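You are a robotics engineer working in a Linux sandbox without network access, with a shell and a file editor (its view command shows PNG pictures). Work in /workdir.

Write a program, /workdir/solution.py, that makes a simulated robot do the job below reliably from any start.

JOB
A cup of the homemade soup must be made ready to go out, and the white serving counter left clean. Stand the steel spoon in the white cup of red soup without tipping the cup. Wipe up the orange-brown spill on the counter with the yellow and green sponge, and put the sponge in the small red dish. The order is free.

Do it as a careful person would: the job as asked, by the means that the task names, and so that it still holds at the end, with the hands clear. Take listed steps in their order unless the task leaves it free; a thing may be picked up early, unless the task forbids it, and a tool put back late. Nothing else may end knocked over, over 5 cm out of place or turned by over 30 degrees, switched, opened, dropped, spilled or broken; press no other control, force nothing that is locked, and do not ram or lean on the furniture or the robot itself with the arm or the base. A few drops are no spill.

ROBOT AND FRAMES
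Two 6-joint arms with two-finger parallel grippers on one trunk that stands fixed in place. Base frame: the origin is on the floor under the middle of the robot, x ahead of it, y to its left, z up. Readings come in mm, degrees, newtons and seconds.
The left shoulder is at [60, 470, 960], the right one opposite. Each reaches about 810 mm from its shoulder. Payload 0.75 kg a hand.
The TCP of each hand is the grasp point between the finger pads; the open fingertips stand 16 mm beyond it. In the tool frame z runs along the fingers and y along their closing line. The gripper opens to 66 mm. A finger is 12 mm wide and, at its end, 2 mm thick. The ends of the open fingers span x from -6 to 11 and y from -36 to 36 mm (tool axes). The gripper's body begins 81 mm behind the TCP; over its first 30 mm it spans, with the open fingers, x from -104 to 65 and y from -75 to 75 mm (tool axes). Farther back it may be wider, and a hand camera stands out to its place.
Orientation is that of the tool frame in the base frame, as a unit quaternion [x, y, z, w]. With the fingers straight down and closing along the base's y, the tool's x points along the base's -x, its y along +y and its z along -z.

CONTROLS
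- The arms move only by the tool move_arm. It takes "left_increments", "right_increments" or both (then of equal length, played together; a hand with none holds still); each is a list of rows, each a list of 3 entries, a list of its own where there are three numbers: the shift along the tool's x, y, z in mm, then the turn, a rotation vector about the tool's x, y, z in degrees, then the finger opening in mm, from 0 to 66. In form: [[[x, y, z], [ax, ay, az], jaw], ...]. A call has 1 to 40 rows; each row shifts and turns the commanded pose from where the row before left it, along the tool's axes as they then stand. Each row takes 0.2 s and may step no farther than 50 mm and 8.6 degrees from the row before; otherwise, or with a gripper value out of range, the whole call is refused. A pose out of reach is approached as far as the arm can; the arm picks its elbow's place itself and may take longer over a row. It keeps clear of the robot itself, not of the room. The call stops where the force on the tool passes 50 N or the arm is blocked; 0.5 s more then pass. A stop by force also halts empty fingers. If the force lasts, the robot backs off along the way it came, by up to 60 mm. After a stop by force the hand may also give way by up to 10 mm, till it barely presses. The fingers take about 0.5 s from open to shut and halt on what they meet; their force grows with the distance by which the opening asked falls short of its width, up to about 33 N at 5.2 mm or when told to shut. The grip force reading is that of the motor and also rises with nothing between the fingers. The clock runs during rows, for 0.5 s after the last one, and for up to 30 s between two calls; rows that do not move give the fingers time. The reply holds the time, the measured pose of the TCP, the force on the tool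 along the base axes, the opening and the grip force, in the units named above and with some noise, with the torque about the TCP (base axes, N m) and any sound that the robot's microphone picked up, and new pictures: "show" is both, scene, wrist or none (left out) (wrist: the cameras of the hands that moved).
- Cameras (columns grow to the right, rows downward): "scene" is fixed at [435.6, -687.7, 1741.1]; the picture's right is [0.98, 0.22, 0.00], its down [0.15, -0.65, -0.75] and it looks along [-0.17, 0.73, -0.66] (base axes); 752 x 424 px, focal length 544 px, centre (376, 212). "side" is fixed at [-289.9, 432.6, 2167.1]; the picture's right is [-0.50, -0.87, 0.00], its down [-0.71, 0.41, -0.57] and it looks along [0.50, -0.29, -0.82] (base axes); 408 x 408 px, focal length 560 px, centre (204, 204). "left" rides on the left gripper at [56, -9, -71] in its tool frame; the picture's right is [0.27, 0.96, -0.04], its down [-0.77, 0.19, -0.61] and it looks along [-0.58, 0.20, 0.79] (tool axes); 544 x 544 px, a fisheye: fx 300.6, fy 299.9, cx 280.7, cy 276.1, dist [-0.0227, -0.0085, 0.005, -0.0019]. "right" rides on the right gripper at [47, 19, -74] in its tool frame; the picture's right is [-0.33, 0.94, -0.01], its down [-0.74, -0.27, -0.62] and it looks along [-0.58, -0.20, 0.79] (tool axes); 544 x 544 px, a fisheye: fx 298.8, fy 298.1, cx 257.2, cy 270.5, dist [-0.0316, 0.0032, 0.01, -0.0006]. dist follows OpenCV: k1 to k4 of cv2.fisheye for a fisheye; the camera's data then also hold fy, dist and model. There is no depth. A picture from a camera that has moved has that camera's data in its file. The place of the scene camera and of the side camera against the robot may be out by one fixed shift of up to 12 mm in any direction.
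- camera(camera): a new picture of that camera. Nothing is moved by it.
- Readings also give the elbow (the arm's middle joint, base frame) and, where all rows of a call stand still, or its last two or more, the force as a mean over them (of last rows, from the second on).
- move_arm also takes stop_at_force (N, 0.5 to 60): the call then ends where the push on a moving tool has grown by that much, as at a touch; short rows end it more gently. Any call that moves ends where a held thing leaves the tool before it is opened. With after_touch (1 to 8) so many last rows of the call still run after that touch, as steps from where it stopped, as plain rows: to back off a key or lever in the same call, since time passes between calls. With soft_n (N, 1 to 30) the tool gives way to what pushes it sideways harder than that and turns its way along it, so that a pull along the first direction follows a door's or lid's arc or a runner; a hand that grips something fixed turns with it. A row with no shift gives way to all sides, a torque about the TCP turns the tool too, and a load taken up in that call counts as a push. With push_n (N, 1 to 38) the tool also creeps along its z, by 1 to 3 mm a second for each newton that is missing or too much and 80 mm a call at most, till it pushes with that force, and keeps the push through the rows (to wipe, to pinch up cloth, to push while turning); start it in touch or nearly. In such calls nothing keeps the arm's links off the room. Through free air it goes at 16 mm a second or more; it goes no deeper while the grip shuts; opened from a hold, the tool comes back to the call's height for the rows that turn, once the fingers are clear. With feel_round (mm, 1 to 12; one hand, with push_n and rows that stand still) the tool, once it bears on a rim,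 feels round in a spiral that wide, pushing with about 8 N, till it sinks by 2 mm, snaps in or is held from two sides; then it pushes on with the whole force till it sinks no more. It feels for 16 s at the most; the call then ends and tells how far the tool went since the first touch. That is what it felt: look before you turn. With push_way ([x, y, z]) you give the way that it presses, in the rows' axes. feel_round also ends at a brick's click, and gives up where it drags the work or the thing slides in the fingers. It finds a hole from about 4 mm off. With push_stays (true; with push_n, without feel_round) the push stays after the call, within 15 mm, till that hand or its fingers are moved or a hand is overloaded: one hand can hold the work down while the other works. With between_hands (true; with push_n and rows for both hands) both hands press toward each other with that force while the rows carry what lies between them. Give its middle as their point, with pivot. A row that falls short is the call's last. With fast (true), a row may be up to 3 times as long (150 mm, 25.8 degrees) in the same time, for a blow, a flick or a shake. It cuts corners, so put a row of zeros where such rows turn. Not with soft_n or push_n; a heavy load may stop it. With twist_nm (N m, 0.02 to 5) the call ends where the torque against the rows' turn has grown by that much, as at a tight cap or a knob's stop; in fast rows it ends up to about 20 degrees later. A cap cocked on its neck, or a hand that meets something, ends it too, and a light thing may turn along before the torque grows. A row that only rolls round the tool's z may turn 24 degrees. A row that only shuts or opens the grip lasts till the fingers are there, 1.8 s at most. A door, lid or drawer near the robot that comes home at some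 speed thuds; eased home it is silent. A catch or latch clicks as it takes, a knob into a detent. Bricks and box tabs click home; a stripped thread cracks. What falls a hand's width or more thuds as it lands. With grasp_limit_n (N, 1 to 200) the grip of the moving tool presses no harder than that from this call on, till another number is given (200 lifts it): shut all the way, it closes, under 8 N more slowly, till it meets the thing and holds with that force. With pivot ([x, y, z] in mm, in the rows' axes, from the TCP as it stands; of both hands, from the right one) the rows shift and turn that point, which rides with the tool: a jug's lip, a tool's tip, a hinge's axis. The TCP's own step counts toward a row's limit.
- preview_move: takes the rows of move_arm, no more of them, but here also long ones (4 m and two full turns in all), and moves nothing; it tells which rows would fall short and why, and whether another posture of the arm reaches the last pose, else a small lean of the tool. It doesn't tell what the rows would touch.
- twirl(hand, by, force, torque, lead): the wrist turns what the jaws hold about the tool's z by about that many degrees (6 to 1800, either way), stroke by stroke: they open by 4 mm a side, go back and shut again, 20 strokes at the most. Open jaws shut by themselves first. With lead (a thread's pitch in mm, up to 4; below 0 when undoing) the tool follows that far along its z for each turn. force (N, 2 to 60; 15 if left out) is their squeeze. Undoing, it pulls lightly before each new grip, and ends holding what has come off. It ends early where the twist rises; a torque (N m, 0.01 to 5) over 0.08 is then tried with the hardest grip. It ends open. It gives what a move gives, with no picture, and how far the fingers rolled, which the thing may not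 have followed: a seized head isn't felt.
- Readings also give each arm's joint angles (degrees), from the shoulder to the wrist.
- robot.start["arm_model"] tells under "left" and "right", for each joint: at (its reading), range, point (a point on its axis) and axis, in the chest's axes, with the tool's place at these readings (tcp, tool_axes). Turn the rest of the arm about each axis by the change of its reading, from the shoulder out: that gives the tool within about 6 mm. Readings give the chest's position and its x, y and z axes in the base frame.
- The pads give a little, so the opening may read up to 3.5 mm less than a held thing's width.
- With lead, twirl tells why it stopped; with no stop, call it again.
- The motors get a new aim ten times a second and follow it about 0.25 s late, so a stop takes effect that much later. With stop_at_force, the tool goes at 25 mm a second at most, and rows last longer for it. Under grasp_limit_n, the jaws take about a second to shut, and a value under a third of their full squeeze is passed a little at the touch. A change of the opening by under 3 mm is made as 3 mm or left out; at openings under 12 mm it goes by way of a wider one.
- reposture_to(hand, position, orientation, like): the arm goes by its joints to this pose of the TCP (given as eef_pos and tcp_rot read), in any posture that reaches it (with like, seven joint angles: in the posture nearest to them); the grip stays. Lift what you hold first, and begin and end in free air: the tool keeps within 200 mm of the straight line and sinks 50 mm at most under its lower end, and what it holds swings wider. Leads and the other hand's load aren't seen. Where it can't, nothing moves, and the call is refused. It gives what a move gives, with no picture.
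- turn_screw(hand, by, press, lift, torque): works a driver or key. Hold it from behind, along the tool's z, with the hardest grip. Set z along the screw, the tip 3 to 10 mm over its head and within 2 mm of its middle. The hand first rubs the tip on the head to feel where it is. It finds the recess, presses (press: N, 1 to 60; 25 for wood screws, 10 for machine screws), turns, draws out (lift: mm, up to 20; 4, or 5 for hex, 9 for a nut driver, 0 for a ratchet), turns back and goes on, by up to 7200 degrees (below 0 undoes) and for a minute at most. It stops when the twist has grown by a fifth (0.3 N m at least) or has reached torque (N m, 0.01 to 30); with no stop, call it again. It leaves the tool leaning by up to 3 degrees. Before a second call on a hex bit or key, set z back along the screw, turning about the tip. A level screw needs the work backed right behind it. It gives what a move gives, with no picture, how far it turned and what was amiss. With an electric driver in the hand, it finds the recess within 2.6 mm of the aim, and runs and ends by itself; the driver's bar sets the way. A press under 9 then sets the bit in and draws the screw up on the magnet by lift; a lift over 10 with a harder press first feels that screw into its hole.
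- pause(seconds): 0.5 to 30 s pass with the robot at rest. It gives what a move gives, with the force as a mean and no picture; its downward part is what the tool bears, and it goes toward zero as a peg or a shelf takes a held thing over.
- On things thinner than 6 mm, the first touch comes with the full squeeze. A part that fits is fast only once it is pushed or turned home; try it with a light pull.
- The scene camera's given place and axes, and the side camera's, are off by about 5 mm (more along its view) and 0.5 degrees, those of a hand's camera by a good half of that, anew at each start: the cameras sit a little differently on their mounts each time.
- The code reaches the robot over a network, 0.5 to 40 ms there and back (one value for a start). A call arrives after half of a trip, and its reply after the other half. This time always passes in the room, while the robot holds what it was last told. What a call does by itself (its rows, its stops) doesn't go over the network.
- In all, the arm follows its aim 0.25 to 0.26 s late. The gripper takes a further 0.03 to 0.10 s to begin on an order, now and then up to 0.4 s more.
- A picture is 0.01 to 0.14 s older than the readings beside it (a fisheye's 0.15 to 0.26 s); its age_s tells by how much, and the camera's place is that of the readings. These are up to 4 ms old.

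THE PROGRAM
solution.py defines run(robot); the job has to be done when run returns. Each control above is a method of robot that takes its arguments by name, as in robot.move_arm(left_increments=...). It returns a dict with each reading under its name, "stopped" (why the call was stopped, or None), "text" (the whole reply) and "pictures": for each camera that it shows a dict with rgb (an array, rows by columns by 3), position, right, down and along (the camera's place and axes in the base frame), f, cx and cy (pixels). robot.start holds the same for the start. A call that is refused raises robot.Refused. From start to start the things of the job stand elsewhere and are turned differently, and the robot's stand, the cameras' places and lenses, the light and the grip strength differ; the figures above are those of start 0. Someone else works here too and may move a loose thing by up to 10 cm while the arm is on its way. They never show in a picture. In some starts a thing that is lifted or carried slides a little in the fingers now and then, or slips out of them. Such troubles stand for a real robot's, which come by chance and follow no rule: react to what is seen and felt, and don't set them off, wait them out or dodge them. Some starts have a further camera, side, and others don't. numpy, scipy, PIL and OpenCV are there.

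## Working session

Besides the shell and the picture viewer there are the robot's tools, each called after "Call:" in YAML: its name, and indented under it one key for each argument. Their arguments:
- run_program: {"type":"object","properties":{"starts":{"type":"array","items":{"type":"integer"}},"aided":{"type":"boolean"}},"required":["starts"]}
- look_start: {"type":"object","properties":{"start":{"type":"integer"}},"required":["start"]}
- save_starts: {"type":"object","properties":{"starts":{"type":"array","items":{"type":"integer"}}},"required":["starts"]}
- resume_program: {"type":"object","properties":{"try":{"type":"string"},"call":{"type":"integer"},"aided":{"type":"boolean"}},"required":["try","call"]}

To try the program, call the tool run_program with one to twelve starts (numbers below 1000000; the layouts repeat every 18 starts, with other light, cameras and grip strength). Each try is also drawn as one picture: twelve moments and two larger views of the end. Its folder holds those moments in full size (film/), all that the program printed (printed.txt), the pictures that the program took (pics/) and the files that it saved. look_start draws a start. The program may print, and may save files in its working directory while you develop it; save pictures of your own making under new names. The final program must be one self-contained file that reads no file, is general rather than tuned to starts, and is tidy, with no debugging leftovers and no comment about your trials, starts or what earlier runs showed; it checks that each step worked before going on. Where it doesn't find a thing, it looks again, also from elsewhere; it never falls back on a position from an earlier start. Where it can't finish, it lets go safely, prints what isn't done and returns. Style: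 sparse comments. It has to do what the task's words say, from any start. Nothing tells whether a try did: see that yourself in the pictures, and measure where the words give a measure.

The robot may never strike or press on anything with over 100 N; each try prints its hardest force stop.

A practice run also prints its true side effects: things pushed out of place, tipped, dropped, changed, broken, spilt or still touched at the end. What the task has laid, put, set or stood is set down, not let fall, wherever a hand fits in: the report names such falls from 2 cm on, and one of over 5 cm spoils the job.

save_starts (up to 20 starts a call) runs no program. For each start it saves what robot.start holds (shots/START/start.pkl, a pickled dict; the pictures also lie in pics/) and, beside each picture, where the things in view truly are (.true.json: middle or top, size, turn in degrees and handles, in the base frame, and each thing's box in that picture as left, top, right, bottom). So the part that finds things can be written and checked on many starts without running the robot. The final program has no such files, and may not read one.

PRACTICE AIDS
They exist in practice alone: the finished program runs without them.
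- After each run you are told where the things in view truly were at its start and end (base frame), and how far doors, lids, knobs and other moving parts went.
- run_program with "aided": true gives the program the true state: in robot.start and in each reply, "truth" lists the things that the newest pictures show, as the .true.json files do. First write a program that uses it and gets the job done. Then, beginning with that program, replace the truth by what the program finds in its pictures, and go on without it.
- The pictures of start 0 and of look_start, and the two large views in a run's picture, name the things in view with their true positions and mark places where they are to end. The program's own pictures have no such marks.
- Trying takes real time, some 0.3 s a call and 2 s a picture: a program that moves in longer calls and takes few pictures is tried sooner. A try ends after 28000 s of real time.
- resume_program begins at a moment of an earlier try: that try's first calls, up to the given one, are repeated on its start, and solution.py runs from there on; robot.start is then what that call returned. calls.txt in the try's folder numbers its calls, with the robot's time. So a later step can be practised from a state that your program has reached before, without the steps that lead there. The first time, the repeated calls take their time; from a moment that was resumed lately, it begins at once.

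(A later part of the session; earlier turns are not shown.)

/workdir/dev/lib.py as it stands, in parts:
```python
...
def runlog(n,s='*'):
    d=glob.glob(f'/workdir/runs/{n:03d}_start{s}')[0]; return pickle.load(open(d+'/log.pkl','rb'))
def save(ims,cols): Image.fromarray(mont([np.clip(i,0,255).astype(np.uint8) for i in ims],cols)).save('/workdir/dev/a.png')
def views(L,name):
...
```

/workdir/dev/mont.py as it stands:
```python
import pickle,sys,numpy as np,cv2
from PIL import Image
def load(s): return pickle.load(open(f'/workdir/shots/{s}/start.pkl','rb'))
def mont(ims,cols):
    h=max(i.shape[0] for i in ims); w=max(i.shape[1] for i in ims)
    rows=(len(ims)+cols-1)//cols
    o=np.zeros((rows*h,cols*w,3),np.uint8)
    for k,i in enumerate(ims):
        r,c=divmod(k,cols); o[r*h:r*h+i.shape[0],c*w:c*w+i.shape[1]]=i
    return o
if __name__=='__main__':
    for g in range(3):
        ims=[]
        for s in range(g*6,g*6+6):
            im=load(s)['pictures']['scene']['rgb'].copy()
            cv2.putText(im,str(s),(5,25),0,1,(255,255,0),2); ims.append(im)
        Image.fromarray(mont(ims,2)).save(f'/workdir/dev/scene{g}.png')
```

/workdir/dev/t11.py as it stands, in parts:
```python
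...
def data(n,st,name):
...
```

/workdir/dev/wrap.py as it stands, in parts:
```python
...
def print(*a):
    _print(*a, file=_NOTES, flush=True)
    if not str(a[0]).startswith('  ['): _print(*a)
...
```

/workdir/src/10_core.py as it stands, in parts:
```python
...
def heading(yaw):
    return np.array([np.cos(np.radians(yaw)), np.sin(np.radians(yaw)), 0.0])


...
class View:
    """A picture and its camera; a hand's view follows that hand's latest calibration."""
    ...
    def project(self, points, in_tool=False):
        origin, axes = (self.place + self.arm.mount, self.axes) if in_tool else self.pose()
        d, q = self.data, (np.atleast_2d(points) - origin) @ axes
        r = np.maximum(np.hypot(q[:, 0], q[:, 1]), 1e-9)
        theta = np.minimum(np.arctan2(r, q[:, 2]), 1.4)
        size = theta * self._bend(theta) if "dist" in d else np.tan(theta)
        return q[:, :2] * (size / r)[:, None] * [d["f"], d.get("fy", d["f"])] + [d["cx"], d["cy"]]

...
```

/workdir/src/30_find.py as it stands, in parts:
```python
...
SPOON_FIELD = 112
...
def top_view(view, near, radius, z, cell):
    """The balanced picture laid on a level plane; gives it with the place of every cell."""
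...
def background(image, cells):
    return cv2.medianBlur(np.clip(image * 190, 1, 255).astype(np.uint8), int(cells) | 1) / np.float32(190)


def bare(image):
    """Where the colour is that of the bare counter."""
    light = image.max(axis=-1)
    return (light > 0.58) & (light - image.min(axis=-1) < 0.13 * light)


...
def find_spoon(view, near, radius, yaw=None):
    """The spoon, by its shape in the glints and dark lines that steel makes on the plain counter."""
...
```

```bash
cd /workdir && cat src/60_spoon.py src/70_run.py; cat dev/wrap.py; cat build.sh; cat dev/lib.py
```

```text
# ---------------------------------------------------------------- the spoon

SPOON_JAW = 36.0
HANDLE_GRIP = 32.0      # from the spoon's middle toward the handle's end
SPOON_SLOPE = 51.0      # a little steeper than it comes to rest in the cup
CUP_RADIUS, CUP_HEIGHT = 48.0, 71.0


class Server:
    """Takes the spoon by its handle and stands it in the cup."""

    def __init__(self, scene):
        self.scene, self.arm = scene, None
        self.held = None        # the middle and the axes of the held spoon, in the tool frame
        self.sizes = {}
        self.over_cup = self.done = False

    def undone(self):
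        return ["the spoon does not stand in the cup"] * (not self.done)

    def load(self):
        middle, axes = self.held
        return [middle + axes @ [x, y, z] for x, side in ((-90, 7), (45, 24), (90, 24)) for y in (-side, side)
                for z in (-9, 9)]

    def clearance(self, p, R):
        """The least distance of the hand, but for its fingertips, from the cup and the counter."""
        fingers = np.r_[finger_points(SPOON_JAW, -1), finger_points(SPOON_JAW, 1)]
        corners = np.r_[BODY, (BODY[:-2] + BODY[2:]) / 2, fingers]
        points = p + corners @ R.T - self.scene.place("cup")
        from_cup = np.maximum(np.hypot(points[:, 0], points[:, 1]) - CUP_RADIUS, points[:, 2] - CUP_HEIGHT)
        return min(from_cup.min(), points[corners[:, 2] < 0, 2].min())

    def best_release(self, arm, middle, axes):
        """Cost and pose for holding the spoon in the cup, leaning as it will rest; None if out of reach."""
        cup, tip, best = self.scene.place("cup"), middle + axes[:, 0] * SPOON_LENGTH / 2, None
        for roll, yaw in product((0, -20, 20, -40, 40, -60, 60, -80, 80, -110, 110), range(0, 360, 15)):
            if best and best[0] < abs(roll) / 10:
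                break
            R = turn([0, 0, yaw]) @ turn([0, SPOON_SLOPE, 0]) @ turn([roll, 0, 0]) @ axes.T
            p = cup + heading(yaw) * 13 + UP * 11 - R @ tip
            margin = min(arm.margin(p, R), arm.margin(p + UP * 85, R))
            if margin > 4 and self.clearance(p, R) > 6:
                cost = abs(roll) / 10 + max(0, 18 - margin) / 2 + max(0, 20 - self.clearance(p, R)) / 2
                if best is None or cost < best[0]:
                    best = cost, p, R
        return best

    def grasp_pose(self, spoon, style):
        pitch, roll, flip = style
        R = turn(heading(spoon.yaw) * roll) @ facing(spoon.yaw, pitch) @ turn([0, 0, flip])
        return at_height(spoon.centre, self.scene.level + 8) - heading(spoon.yaw) * HANDLE_GRIP - R @ [PAD_X, 0, 9], R

    def best_grasp(self, arm):
        """Cost and style of the grasp from which the spoon can best be stood in the cup."""
        spoon, best = self.scene.things["spoon"], (np.inf, None)
        for flip, roll, pitch in product((0, 180), (0, -8, 8, -16, 16), (0, -10, 10, -20, 20, -30, 30)):
            p, R = self.grasp_pose(spoon, (pitch, roll, flip))
            margin, clearance = min(arm.margin(p - UP * 15, R), arm.margin(p + UP * 45, R)), self.clearance(p, R)
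            cost = abs(pitch) / 8 + abs(roll) / 2 + flip / 20 + max(0, 12 - margin) / 2 + max(0, 20 - clearance) / 2
            if margin > 3 and clearance > 4 and cost < best[0]:
                release = self.best_release(arm, R.T @ (self.scene.place("spoon") + UP * 9 - p),
                                            R.T @ turn([0, 0, spoon.yaw]))
                if release and cost + release[0] < best[0]:
                    best = cost + release[0], (pitch, roll, flip)
        return best

    def prepare(self):
        scene = self.scene
        scene.need("cup"), scene.need("spoon")
        chosen = min(scene.arms, key=lambda arm: (self.best_grasp(arm)[0], apart(arm.shoulder, scene.place("spoon"))))
        scene.make_room(chosen)
        if chosen is self.arm and self.sizes:
            return
        self.arm, self.sizes = chosen, {}
        scene.level_doubt = max(scene.level_doubt, 6.0)
        scene.measure(self.arm, "cup", [(160, 0, 10, 0), (130, 40, 30, 0), (130, -30, 15, 22), (130, 10, 15, -22)])
        self.sizes["cup"] = scene.things["cup"].size

    def spot(self, view, radius, yaw=None):
        """Update the spoon's place from a picture; tells by how much that changed it."""
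        before, spoon = self.scene.things["spoon"], find_spoon(view, self.scene.place("spoon"), radius, yaw)
        note("spoon", spoon)  #DEV
        if not spoon:
            return None
        self.scene.things["spoon"] = spoon
        return apart(before.centre, spoon.centre) + abs(wrap(before.yaw - spoon.yaw))

    def take(self):
        scene, arm = self.scene, self.arm
        for _ in range(3):
            change = self.spot(scene.view_of(arm, scene.place("spoon"), 160, scene.things["spoon"].yaw), 130)
            if change is None:
                del scene.things["spoon"]
                raise Trouble("the spoon is not where it was seen")
            if change < 30:
                break
        style = self.best_grasp(arm)[1]
        note("style", arm.name, style)  #DEV
        if style is None:
            raise Trouble("the spoon is out of this hand's reach")
        p, R = self.grasp_pose(scene.things["spoon"], style)
        arm.travel(p + UP * 45, R, scene.level + 45)
        for height in (25, 20):
            view = arm.look()
            change = self.spot(view, 16, scene.things["spoon"].yaw)
            if change is None or change > 20:
                raise Trouble("the spoon is not under the hand")
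            p, R = self.grasp_pose(scene.things["spoon"], style)
            arm.jaw = OPEN if height > 20 else SPOON_JAW
            arm.settle(p + UP * height, R, 2, 3)
        self.touch_down(p, R)
        arm.set_jaw(0, 5)
        note("shut", arm.p - p, arm.opening, scene.level)  #DEV
        self.spot(view, 16, scene.things["spoon"].yaw)
        spoon, R = scene.things["spoon"], arm.R
        along = unit(R.T @ heading(spoon.yaw) * [1, 0, 1])
        across = np.array([0, np.sign(R[:, 1] @ heading(spoon.yaw + 90)), 0])
        self.held = (R.T @ (scene.place("spoon") + UP * 9 - arm.p) * [1, 0, 1],
                     np.c_[along, across, np.cross(along, across)])
        note("held", self.held[0])  #DEV
        arm.look()  #DEV
        self.check_hold()
        arm.rise(50)
        self.check_hold()

    def touch_down(self, p, R):
        """Lower the fingertips until they stop on the counter, and ease the pressure again."""
        arm, stalls = self.arm, 0
        while stalls < 2:
            height, lead = arm.p[2], arm.reading[0][2] - arm.aim[0][2]
            if height < p[2] - 20 or lead > 30:
                raise Trouble("the counter is not felt where it was seen")
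            arm.play([(arm.aim[0] + at_height(0.5 * (p - arm.p), -3), arm.aim[1])], rest=1)
            stalls = stalls + 1 if height - arm.p[2] < 0.6 and height < p[2] + 12 else 0
        self.scene.level = arm.tips[2] - np.abs(arm.R[2, :2]) @ [4.7, arm.opening / 2 + 1]
        self.scene.level_doubt = 2.0
        arm.play([(arm.aim[0] + UP * 3, arm.aim[1])])

    def check_hold(self):
        note("hold", self.arm.opening, self.arm.grip)  #DEV
        if not 2.5 < self.arm.opening < 16:
            self.held = None
            raise Trouble("the spoon is not in the fingers")

    def glance(self, release, earlier):
        """A picture of the soup past the shut fingers, if possible with the hand turned as for letting go."""
        scene, arm = self.scene, self.arm
        soup, (middle, _) = scene.things["cup"], self.held
        free, load, best = free_sight(arm, arm.opening, self.load()), np.array(self.load()), None
        turns = [(release, 0.0)] + [(turn([0, 0, a]) @ release, 0.15) for a in (-35, 35)] + [(arm.R, 0.25)]
        for (R, cost), distance, yaw, height in product(turns, (40, 80, 120, 160), range(0, 360, 20), (18, 60)):
            p = scene.place("cup") + heading(yaw) * distance - R @ middle
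            p[2] = scene.level + CUP_HEIGHT + height - (np.r_[load, BODY] @ R[2]).min()
            if arm.margin(p, R) < 5:
                continue
            sight = p + R @ arm.lens.place - soup.centre
            merit = (share_seen(arm, free, soup.outline(), p, R) - cost - norm(sight) / 1500
                     - 3 * max(0.0, 0.75 - unit(sight)[2]) - max(0.0, scene.overhang(p + R @ middle) - 25) / 120
                     - sum(max(0.0, 1 - norm(p - other) / 60) * 0.3 for other in earlier))
            if best is None or merit > best[0]:
                best = merit, p, R
        if best is None:
            raise Trouble("there is no place to look from")
        note("glance", best[0], best[1] - soup.centre)  #DEV
        earlier.append(best[1])
        arm.travel(best[1], best[2], scene.level + CUP_HEIGHT + 18, load, step=25, swing=6)
        view = arm.look()
        self.check_hold()
        return view

    def stand(self):
        scene, arm = self.scene, self.arm
        gauge, stations = Gauge(scene, arm, "cup", self.sizes["cup"]), []
        for _ in range(6):
            before, release = scene.place("cup"), self.best_release(arm, *self.held)
            if release is None:
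                raise Trouble("the cup is out of reach")
            if not gauge.add(self.glance(release[2], stations), 0.35):
                scene.pick_out("cup", scene.fixed_views())
            elif len(gauge.sightings) >= 2 and apart(before, scene.place("cup")) < 8:
                break
        else:
            raise Trouble("the cup is not to be seen")
        p, R = release[1] + scene.place("cup") - before, release[2]
        note("release", release[0], arm.joints(p, R))  #DEV
        self.over_cup = True
        arm.travel(p + UP * 80, R, scene.level + CUP_HEIGHT + 12, self.load(), step=25, swing=6)
        arm.settle(p + UP * 72, R, 3, 3)
        arm.look()  #DEV
        self.check_hold()
        for height in (45, 20, 8):
            arm.nudge(p + UP * height, R, step=8)
        arm.settle(p, R, 3, 2)
        truly("down", arm.p + arm.R @ self.held[0] - scene.place("cup"))  #DEV
        arm.set_jaw(18, 3)
        arm.set_jaw(SPOON_JAW, 3)
        self.held = None
        arm.play([(arm.aim[0] - R[:, 2] * 55 + UP * 10, arm.aim[1])], step=8)
        truly("away")  #DEV
        arm.rise(60)

    def is_standing(self):
        scene, arm = self.scene, self.arm
        for swing in (0, 60, -60):
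            gauge, place = Gauge(scene, arm, "cup", self.sizes["cup"]), scene.things["cup"].centre
            view = scene.view_of(arm, place, 185, yaw_of(place - arm.shoulder) + swing, floor=170)
            self.done = gauge.add(view) and spoon_in_soup(view, scene.things["cup"])
            if self.done:
                break
        scene.things.pop("spoon", None)
        self.over_cup = False
        return self.done

    def work(self):
        if self.held is None:
            if self.over_cup and self.is_standing():
                return
            self.prepare()
            self.take()
        self.stand()
        if not self.is_standing():
            raise Trouble("the spoon is not seen in the cup")

    def back_off(self):
        if self.held is None:
            self.arm.set_jaw(max(self.arm.jaw, SPOON_JAW))
        self.arm.rise(90)

    def let_go(self):
        if self.held is not None:
            middle, axes = self.held
            R = turn([0, 0, self.scene.things["spoon"].yaw]) @ axes.T
            p = self.scene.place("spoon") + UP * 10 - R @ middle
            self.arm.travel(p + UP * 30, R, self.scene.level + CUP_HEIGHT + 18, self.load())
            self.arm.settle(p, R, 2, 3)
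            self.held = None


# ---------------------------------------------------------------- the job

def run(robot):
    def attempt(step, *arguments):
        try:
            step(*arguments)
        except (Trouble, robot.Refused) as trouble:
            print("Trouble:", trouble)
            return False
        return True

    scene = Scene(robot)
    jobs = Wiper(scene), Server(scene)
    for job in jobs:
        for _ in range(8):
            if attempt(job.work):
                break
            if job.arm:
                attempt(job.back_off)
        else:
            if job.arm and attempt(job.let_go):
                attempt(job.back_off)
    for arm in scene.arms:
        attempt(scene.park, arm)
    undone = [part for job in jobs for part in job.undone()]
    print("Not done: " + "; ".join(undone) if undone else "The job is done.")


# ======== development wrapper
import pickle as _pk
np.set_printoptions(precision=1, suppress=True, linewidth=200)
_run = run
class _Spy:
    def __init__(s, robot):
        s._r, s.start, s.Refused, s.log, s.truth = robot, robot.start, robot.Refused, [('start', {}, robot.start)], {}
        s._t(robot.start)
    def _t(s, r):
        for t in r.get('truth') or []:
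            if 'top' not in t: s.truth[t['name']] = t
    def __getattr__(s, n):
        f = getattr(s._r, n)
        def g(**k):
            r = f(**k); s.log.append((n, k, r)); s._t(r)
            if r.get('stopped'): print('  [%d %s]' % (len(s.log) - 1, r['stopped'][11:].split(';')[0]))
            for l in r['text'].split('\n'):
                if any(w in l for w in ('sound', 'heard', 'short', 'reach')): print('  [call %d: %s]' % (len(s.log) - 1, l[:200]))
            return r
        return g
def run(robot):
    global SPY
    SPY = _Spy(robot)
    try: _run(SPY)
    finally: _pk.dump(SPY.log, open('log.pkl', 'wb'))
def _f(x):
    if isinstance(x, (float, np.floating)): return '%.2f' % x if abs(x) < 10 else '%.1f' % x
    if isinstance(x, np.ndarray): return '[' + ' '.join('%.1f' % v for v in x.ravel()) + ']'
    if isinstance(x, (list, tuple)): return '(' + ' '.join(map(_f, x)) + ')'
    if isinstance(x, Spoon): return _f((x.centre, x.yaw, x.score))
    return str(x)
_NOTES = open('notes.txt', 'w')
_print = print
def print(*a):
    _print(*a, file=_NOTES, flush=True)
    if not str(a[0]).startswith('  ['): _print(*a)
def note(*a): _print(len(SPY.log) - 1, *map(_f, a), file=_NOTES, flush=True)
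def truly(tag, *a):
    if not SPY.truth: return
    for c in ('scene', 'side'):
        if c in SPY.start['pictures']: SPY.camera(camera=c)
    t, c = SPY.truth.get('soup spoon'), SPY.truth.get('soup cup')
    if t and c: note('TRUE', tag, np.array(t['centre']) - at_height(c['centre'], c['foot_top_z'][0]), t['yaw'], t['tilt'], 'believed', *a)
def truly_sponge(tag, *a):
    if not SPY.truth: return
    SPY.camera(camera='left')
    t = SPY.truth['sponge']; d = np.array(SPY.truth['red sponge dish']['centre']); note('TRUE', tag, t['centre'] - d, t['top_z'] - d[2], d, *a)
#!/bin/bash
cd /workdir
if [ "$1" = final ]; then cat src/*.py | grep -v '#DEV' > solution.py; else cat src/*.py $1 dev/wrap.py > solution.py; fi
python3 -m py_compile solution.py
import glob,types,sys,pickle,os
import numpy as np
sys.path.insert(0,'/workdir/dev')
from geo import truth,load,mont
from PIL import Image
np.set_printoptions(precision=1,suppress=True,linewidth=200)
S=types.ModuleType('S'); sys.modules['S']=S
exec(compile(''.join(open(f).read() for f in sorted(glob.glob('/workdir/src/*.py'))),'S','exec'),S.__dict__)
S.note=lambda *a:None
from S import *
class Fake:
    def __init__(s,d): s.start=d
def runlog(n,s='*'):
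    d=glob.glob(f'/workdir/runs/{n:03d}_start{s}')[0]; return pickle.load(open(d+'/log.pkl','rb'))
def save(ims,cols): Image.fromarray(mont([np.clip(i,0,255).astype(np.uint8) for i in ims],cols)).save('/workdir/dev/a.png')
def views(L,name):
    st=dict(L[0][2]); 
    if name not in st['pictures']: st['pictures']={name:next(r['pictures'][name] for _,_,r in L if name in r['pictures'])}
    a=Arm(Fake(st),name); V={}
    for i,(nm,k,r) in enumerate(L):
        if name+'_eef_pos' in r: a._read(r)
        if name in r['pictures']: V[i]=View(r['pictures'][name],a)
    return a,V
```

```bash
cd /workdir/dev && cat show.py sum.py; ls ../runs | tail -20; python3 show.py 31_8 left 1 3 96 104 108
```

```text
import sys,pickle,glob,numpy as np,cv2
from PIL import Image
from mont import mont
# show.py RUN cam size cols [calls...]
n,_,st=sys.argv[1].partition('_'); d=glob.glob(f'/workdir/runs/{int(n):03d}_start{st or chr(42)}')[0]; L=pickle.load(open(d+'/log.pkl','rb'))
cams=sys.argv[2].split(','); size=float(sys.argv[3]); cols=int(sys.argv[4]); sel=sys.argv[5:]
P=[(i,r['pictures'][c]['rgb']) for i,(n,k,r) in enumerate(L) for c in cams if c in (r.get('pictures') or {})]
print([i for i,_ in P])
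if sel and ':' in sel[0]: P=eval(f'P[{sel[0]}]')
elif sel: P=[p for p in P if str(p[0]) in sel]
ims=[]
for i,im in P:
    im=cv2.resize(np.array(im),None,fx=size,fy=size,interpolation=cv2.INTER_AREA); cv2.putText(im,str(i),(3,18),0,.6,(255,255,0),2); ims.append(im)
Image.fromarray(mont(ims,cols)).save('/workdir/dev/a.png')
import sys,glob,pickle,re,numpy as np
# sum.py RUN [-v]: outcome of each try of a run, with moves by others and slips
for d in sorted(glob.glob(f'/workdir/runs/{int(sys.argv[1]):03d}_*'),key=lambda d:int(d.split('start')[1])):
    print('==',d.split('/')[-1])
    N=open(d+'/notes.txt').read().split('\n')
    w=[float(re.search(r'(\S+)\]',l)[1]) for l in N if re.match(r'\d+ w ',l)]
    if w: print('  wipe z %.1f..%.1f n=%d'%(min(w),max(w),len(w)))
    for l in N:
        if l and not re.match(r'\d+ (w|glance|hold|dish [12]|sponge [123]|cup [123]|spoon \(|release) ?',l) and 'left the tool' not in l: print('  ',l[:150])
    L=pickle.load(open(d+'/log.pkl','rb')); last={}
    for i,(n,k,r) in enumerate(L):
        for t in r.get('truth') or []:
            if t['name'] in ('soup spoon','sponge','soup cup','red sponge dish') and 'centre' in t:
                c=np.array(t['centre']); dist=min(np.linalg.norm(c-r[a+'_eef_pos']) for a in ('left','right') if a+'_eef_pos' in r) if any(a+'_eef_pos' in r for a in ('left','right')) else None
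                o=last.get(t['name'])
                op=min([r[a+'_opening'] for a in ('left','right') if a+'_opening' in r] or [66])
                if o and np.linalg.norm(c-o[0])>(15 if t['name']=='sponge' else 6) and (op>60 and o[2]>60 or t['name'] in('soup cup','red sponge dish')): print('   MOVED',t['name'],o[3],i,c-o[0],'hand was at',o[1] and round(o[1]))
                last[t['name']]=(c,dist if dist is not None else o and o[1],op,i)
023_start1
024_start1
025_start1
026_start0
027_start12
028_start8
029_start0
030_start1
031_start10
031_start12
031_start13
031_start14
031_start16
031_start17
031_start4
031_start5
031_start6
031_start7
031_start8
031_start9
[0, 3, 6, 9, 12, 15, 18, 22, 26, 41, 67, 70, 74, 87, 91, 92, 96, 99, 104, 108, 113, 116, 120, 125, 128, 133, 136, 143, 147, 152, 156, 161, 165, 193, 196, 199]
```

View /workdir/dev/a.png

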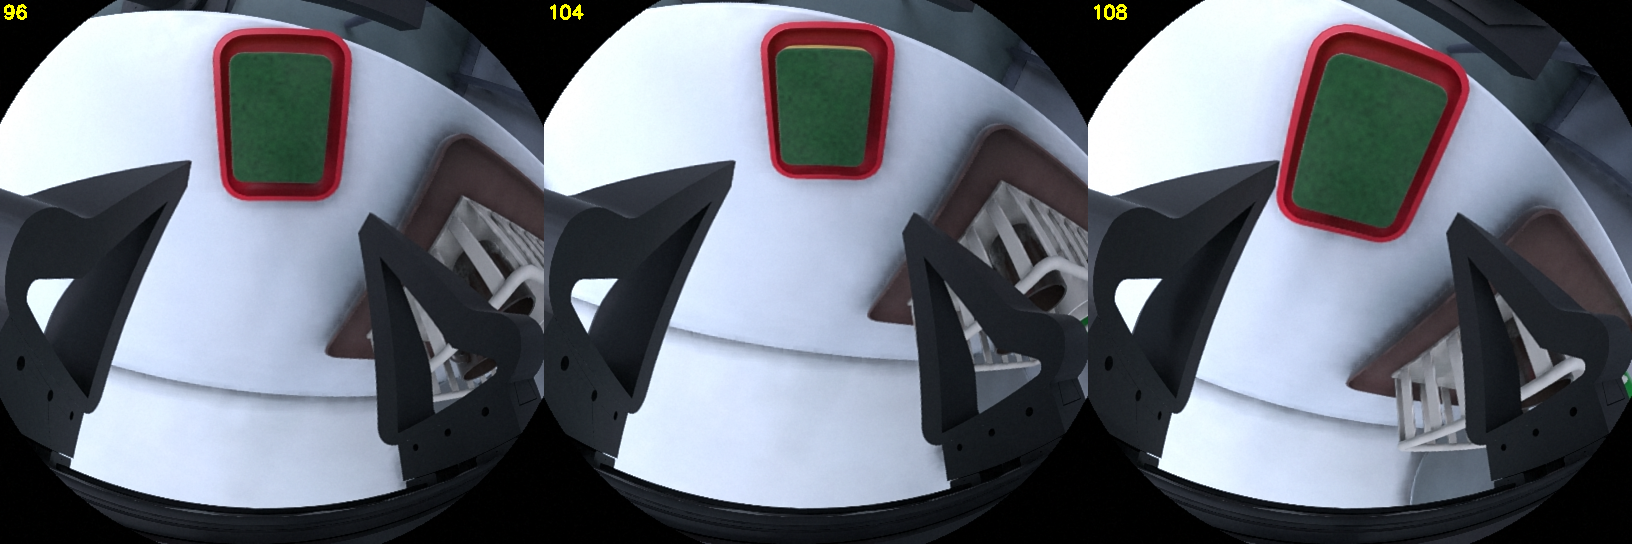

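```bash
cd /workdir/dev && grep -n -E "spoon|Trouble|style" ../runs/031_start13/notes.txt | head -30; python3 show.py 31_13 right 1 3 112 116 119 124 128 131 | cut -c1-300
```

```text
41:111 spoon ([390.0 -70.0 967.2] 269.0 0.48)
42:111 style right (-10 0 0)
43:114 spoon ([396.0 -57.0 967.2] 271.0 0.26)
44:119 spoon None
45:Trouble: the spoon is not under the hand
46:124 spoon ([391.0 -72.0 967.2] 269.0 0.50)
47:124 style right (-10 0 0)
48:127 spoon ([393.0 -73.0 967.2] 271.0 0.36)
49:131 spoon None
50:Trouble: the spoon is not under the hand
51:136 spoon ([391.0 -71.0 967.2] 270.0 0.50)
52:136 style right (-10 0 0)
53:139 spoon ([394.0 -59.0 967.2] 271.0 0.35)
54:144 spoon None
55:Trouble: the spoon is not under the hand
56:149 spoon ([390.0 -74.0 967.2] 268.0 0.52)
57:149 style right (-10 0 0)
58:152 spoon ([393.0 -72.0 967.2] 270.0 0.41)
59:157 spoon None
60:Trouble: the spoon is not under the hand
61:162 spoon ([391.0 -72.0 967.2] 269.0 0.50)
62:162 style right (-10 0 0)
63:165 spoon ([393.0 -74.0 967.2] 270.0 0.37)
64:169 spoon None
65:Trouble: the spoon is not under the hand
66:174 spoon ([391.0 -69.0 967.2] 270.0 0.50)
67:174 style right (-10 0 0)
68:177 spoon ([394.0 -57.0 967.2] 272.0 0.30)
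69:182 spoon None
70:Trouble: the spoon is not under the hand
[0, 99, 102, 105, 108, 111, 114, 119, 124, 127, 131, 136, 139, 144, 149, 152, 157, 162, 165, 169, 174, 177, 182, 187, 190, 193, 199, 202, 205]
```

View /workdir/dev/a.png

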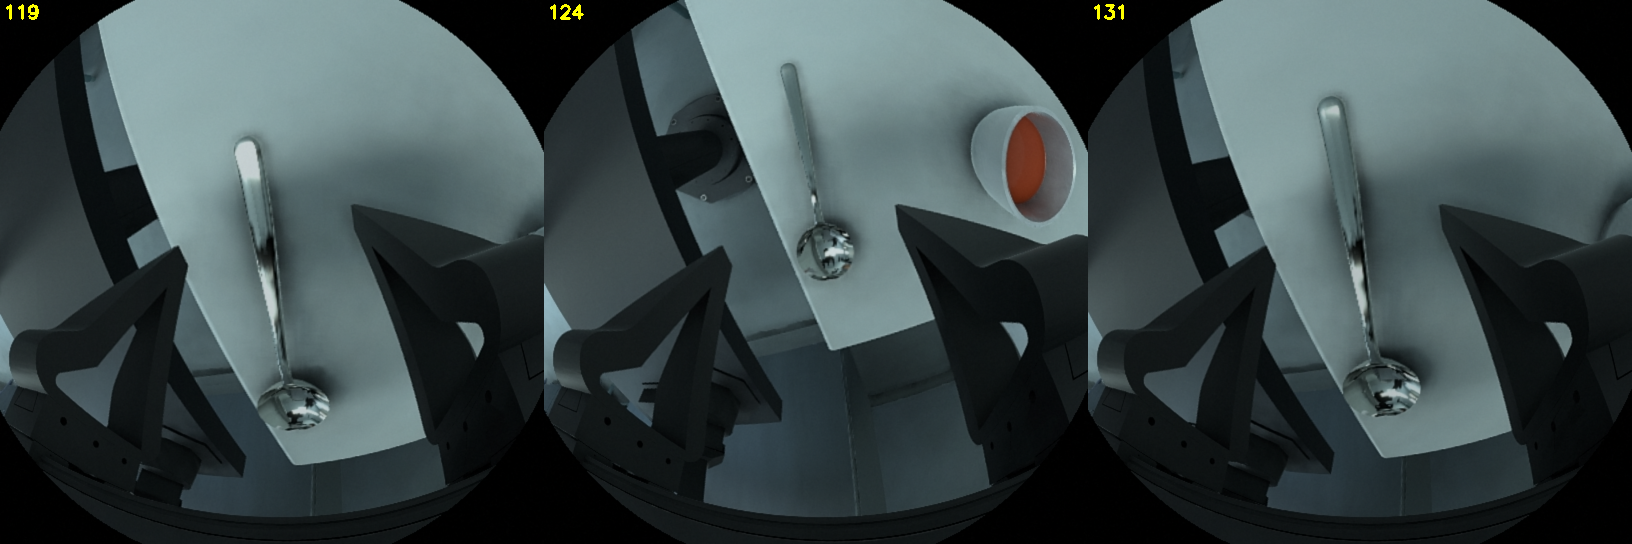

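```bash
cd /workdir/dev && cat > t20.py <<'E'
from lib import *
import cv2
from scipy import ndimage
L=runlog(31,13); a,V=views(L,'right')
t=[x for x in L[0][2]['truth'] if x['name']=='soup spoon'][0]; print(t['centre'],t['yaw'])
ims=[]
for i in (114,119,124):
    v=V[i]; near=np.array([391,-72,967.2]); cell=1.0
    image, places = top_view(v, near, 16 + SPOON_FIELD, near[2] + 9, cell)
    plain = background(image, 70 / cell)
    grey = image.mean(axis=2) / plain.mean(axis=2)
    detail = cv2.GaussianBlur(np.abs(grey - cv2.GaussianBlur(grey, (0, 0), 3.5 / cell)), (0, 0), 1.2 / cell)
    marks = np.clip(np.maximum((detail - 0.012) / 0.05, (np.abs(grey - 1) - 0.15) / 0.2), 0, 1).astype(np.float32)
    f1=~bare(plain); f2=(np.ptp(image / plain, axis=2) > 0.2); f3=ndimage.binary_opening(image.max(axis=2) < 0.4, np.ones((int(26 / cell),) * 2))
    ims+=[image*200,plain*200,np.dstack([marks]*3)*255,np.dstack([f1,f2,f3])*255.]
ims=[cv2.resize(i.astype(np.float32),None,fx=1.4,fy=1.4) for i in ims]
save(ims,4)
E
python3 t20.py
```

```text
[392.0, -75.0, 972.0] -95.0
```

View /workdir/dev/a.png

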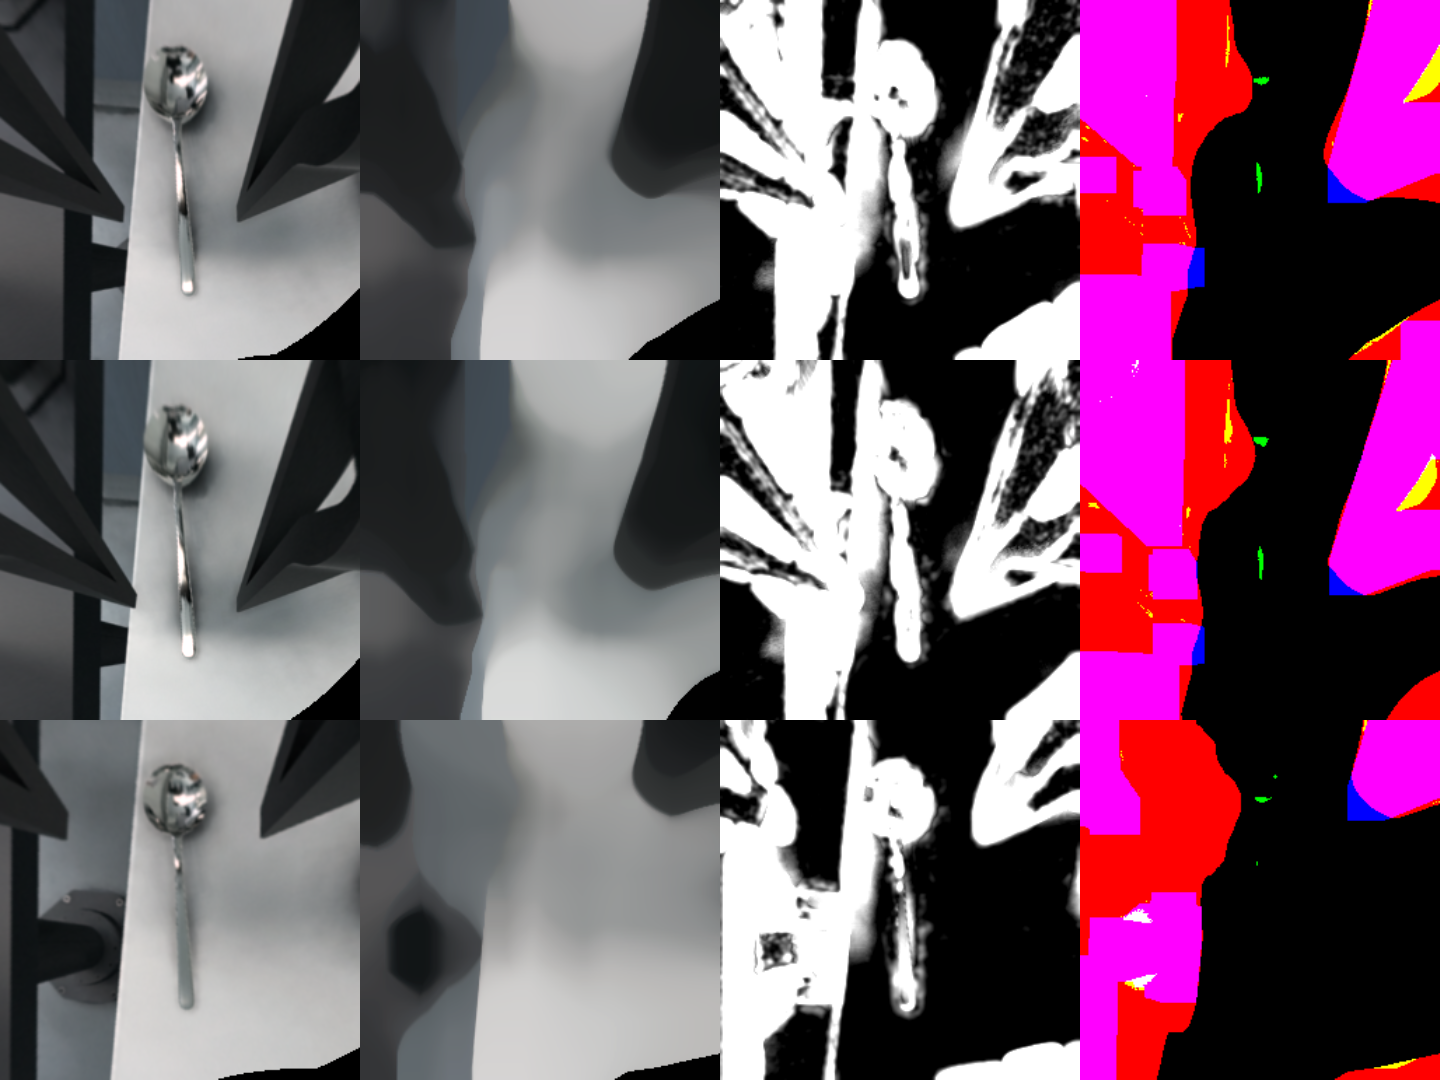

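```bash
cd /workdir/dev && grep -E "spoon|Trouble|style|neck" ../runs/031_start4/notes.txt | head -30;  grep -E "spoon|Trouble|style|neck" ../runs/031_start8/notes.txt | tail -14; cat > t21.py <<'E'
from lib import *
ims=[]
for s,name,ids in ((4,'left',(86,96)),(8,'right',(187,))):
    L=runlog(31,s)
    for i in ids:
        ims.append(np.array(L[i][2]['pictures'][name]['rgb'])); print(s,i,L[i][2].get(name+'_eef_pos'),[(t['centre'],t['yaw']) for t in L[i][2]['truth'] if t['name']=='soup spoon'], [(t['centre'],t['yaw']) for t in L[0][2]['truth'] if t['name']=='soup spoon'])
save(ims,3)
E
python3 t21.py
```

```text
Trouble: stopped in row 6 (left hand): the force on the tool passed its limit at 73 N (the readings are from after the stop); the commanded pose is now the measured one
Trouble: stopped in row 5 (left hand): the force on the tool passed its limit at 57 N (the readings are from after the stop); the commanded pose is now the measured one
Trouble: stopped in row 5 (left hand): the force on the tool passed its limit at 56 N (the readings are from after the stop); the commanded pose is now the measured one
Trouble: stopped in row 5 (left hand): the force on the tool passed its limit at 63 N (the readings are from after the stop); the commanded pose is now the measured one
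Trouble: stopped in row 5 (left hand): the force on the tool passed its limit at 66 N (the readings are from after the stop); the commanded pose is now the measured one
Trouble: stopped in row 5 (left hand): the force on the tool passed its limit at 65 N (the readings are from after the stop); the commanded pose is now the measured one
Trouble: stopped in row 5 (left hand): the force on the tool passed its limit at 61 N (the readings are from after the stop); the commanded pose is now the measured one
Trouble: stopped in row 5 (left hand): the force on the tool passed its limit at 64 N (the readings are from after the stop); the commanded pose is now the measured one
Trouble: stopped in row 7 (left hand): the force on the tool passed its limit at 72 N (the readings are from after the stop); the commanded pose is now the measured one
86 spoon None
Trouble: the spoon is not where it was seen
93 spoon ([287.0 24.0 953.0] 47.0 0.35)
96 spoon None
Trouble: the spoon is not where it was seen
104 spoon ([359.2 467.7 953.0] 307.0 0.52)
104 style left (0 0 0)
107 spoon ([362.2 466.7 953.0] 306.0 0.54)
110 spoon ([362.2 466.7 953.0] 307.0 0.53)
122 spoon ([361.2 469.7 954.1] 306.0 0.54)
Trouble: the spoon is not seen in the cup
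164 spoon ([284.0 25.0 953.5] 47.0 0.34)
167 spoon None
Trouble: the spoon is not where it was seen
187 spoon None
Trouble: the spoon is not where it was seen
195 spoon ([197.0 172.0 953.5] 274.0 0.31)
198 spoon ([248.0 52.0 953.5] 221.0 0.48)
201 spoon ([223.0 -14.0 953.5] 82.0 0.44)
201 style left (0 0 0)
204 spoon None
187 spoon None
Trouble: the spoon is not where it was seen
203 spoon ([247.2 -183.9 970.1] 272.0 0.50)
206 spoon ([248.2 -179.9 970.1] 273.0 0.44)
206 style right (-10 0 0)
209 spoon None
Trouble: the spoon is not under the hand
215 spoon ([310.2 -156.9 970.1] 271.0 0.45)
218 spoon ([312.2 -162.9 970.1] 271.0 0.70)
218 style right (-10 0 0)
221 spoon ([315.2 -151.9 970.1] 274.0 0.65)
224 spoon ([315.2 -147.9 970.1] 274.0 0.62)
239 spoon ([315.2 -149.9 968.6] 274.0 0.63)
271 neck 25.8 10.2
4 86 None [([361.0, 464.0, 961.0], -56.0)] [([361.0, 464.0, 961.0], -56.0)]
4 96 None [([361.0, 464.0, 961.0], -56.0)] [([361.0, 464.0, 961.0], -56.0)]
8 187 None [([255.0, -198.0, 975.0], -91.0)] [([255.0, -198.0, 975.0], -91.0)]
```

View /workdir/dev/a.png

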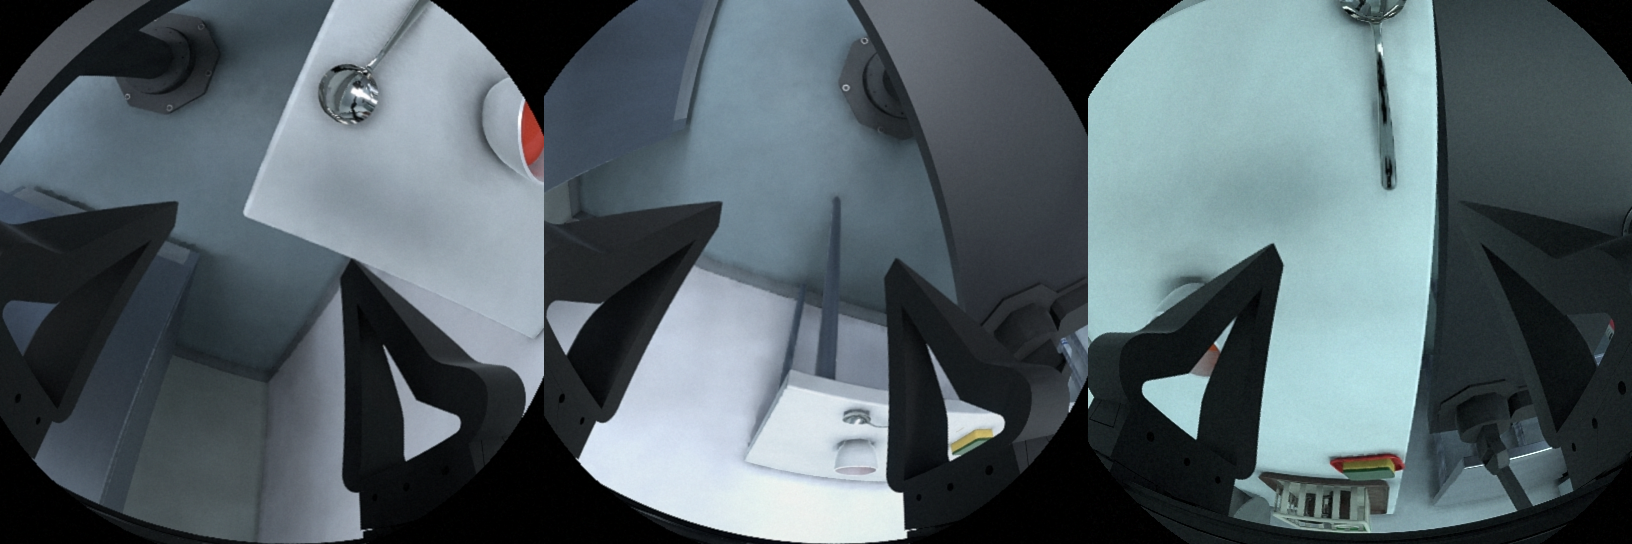

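```bash
cd /workdir/dev && cat t7.py; cat > t21.py <<'E'
from lib import *
import cv2
ims=[]
for s in (4,8):
    L=runlog(31,s)
    for i in [0]+[i for i,(n,k,r) in enumerate(L) if i>80 and (s==4 or i>187) and ('scene' in r['pictures'] or 'side' in r['pictures'])][:2]:
        for c in ('scene','side'):
            if c in L[i][2]['pictures']:
                v=View(L[i][2]['pictures'][c]); sp=find_spoon(v,np.array([400,200,950.]),650); print(s,i,c,sp)
                im=np.array(v.data['rgb']).copy()
                if sp: 
                    a,b=v.project([sp.centre-heading(sp.yaw)*88,sp.centre+heading(sp.yaw)*88]).astype(int); cv2.arrowedLine(im,tuple(a),tuple(b),(255,0,255),1)
                ims.append(cv2.copyMakeBorder(im,0,424-im.shape[0],0,752-im.shape[1],0))
save(ims,2)
E
python3 t21.py
```

```text
from lib import *
import time
from multiprocessing import Pool
cv2.setNumThreads(1)
def one(s):
    d=load(s); T={**truth(s%18),**truth(s)}; z=T['soup spoon']['foot_top_z'][0]; line=f'{s:2d}'
    for c in ('scene','side'):
        if c not in d['pictures']: continue
        v=View(d['pictures'][c]); near=np.array([400,250,z if len(sys.argv)<2 else 950.]); o=[]
        def e(x,n): return '-' if x is None else '?' if n not in T else '%d'%apart(x.centre,T[n]['centre'])
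        for m,n in((SPONGE,'sponge'),(DISH,'red sponge dish'),(SOUP,'soup cup')):
            r=find_slab(v,m,near,720); o.append(e(r and r[0],n))
        sp=find_spoon(v,near,620); o.append(e(sp,'soup spoon')+('' if not sp else '/%d/%.2f'%(wrap(sp.yaw-T['soup spoon']['yaw']),sp.score)))
        o.append(','.join('%d@%d'%(len(x.points)*4,apart(x.centre,T['sponge']['centre'])) for x in find_stains(v,near,620,500)))
        line+=' | '+' '.join(o).ljust(32)
    return line
t=time.time()
print('\n'.join(Pool(2).map(one,range(36)))); print(time.time()-t)
4 0 scene Spoon(centre=array([254., 360., 950.]), yaw=np.float64(146.0), score=np.float32(0.37304088))
4 0 side Spoon(centre=array([422., 350., 950.]), yaw=np.float64(320.0), score=np.float32(0.39524877))
4 89 scene Spoon(centre=array([190., 125., 950.]), yaw=np.float64(220.0), score=np.float32(0.34907675))
4 90 side Spoon(centre=array([416., 352., 950.]), yaw=np.float64(125.0), score=np.float32(0.26417935))
8 0 scene None
8 0 side None
8 261 scene None
8 262 side None
```

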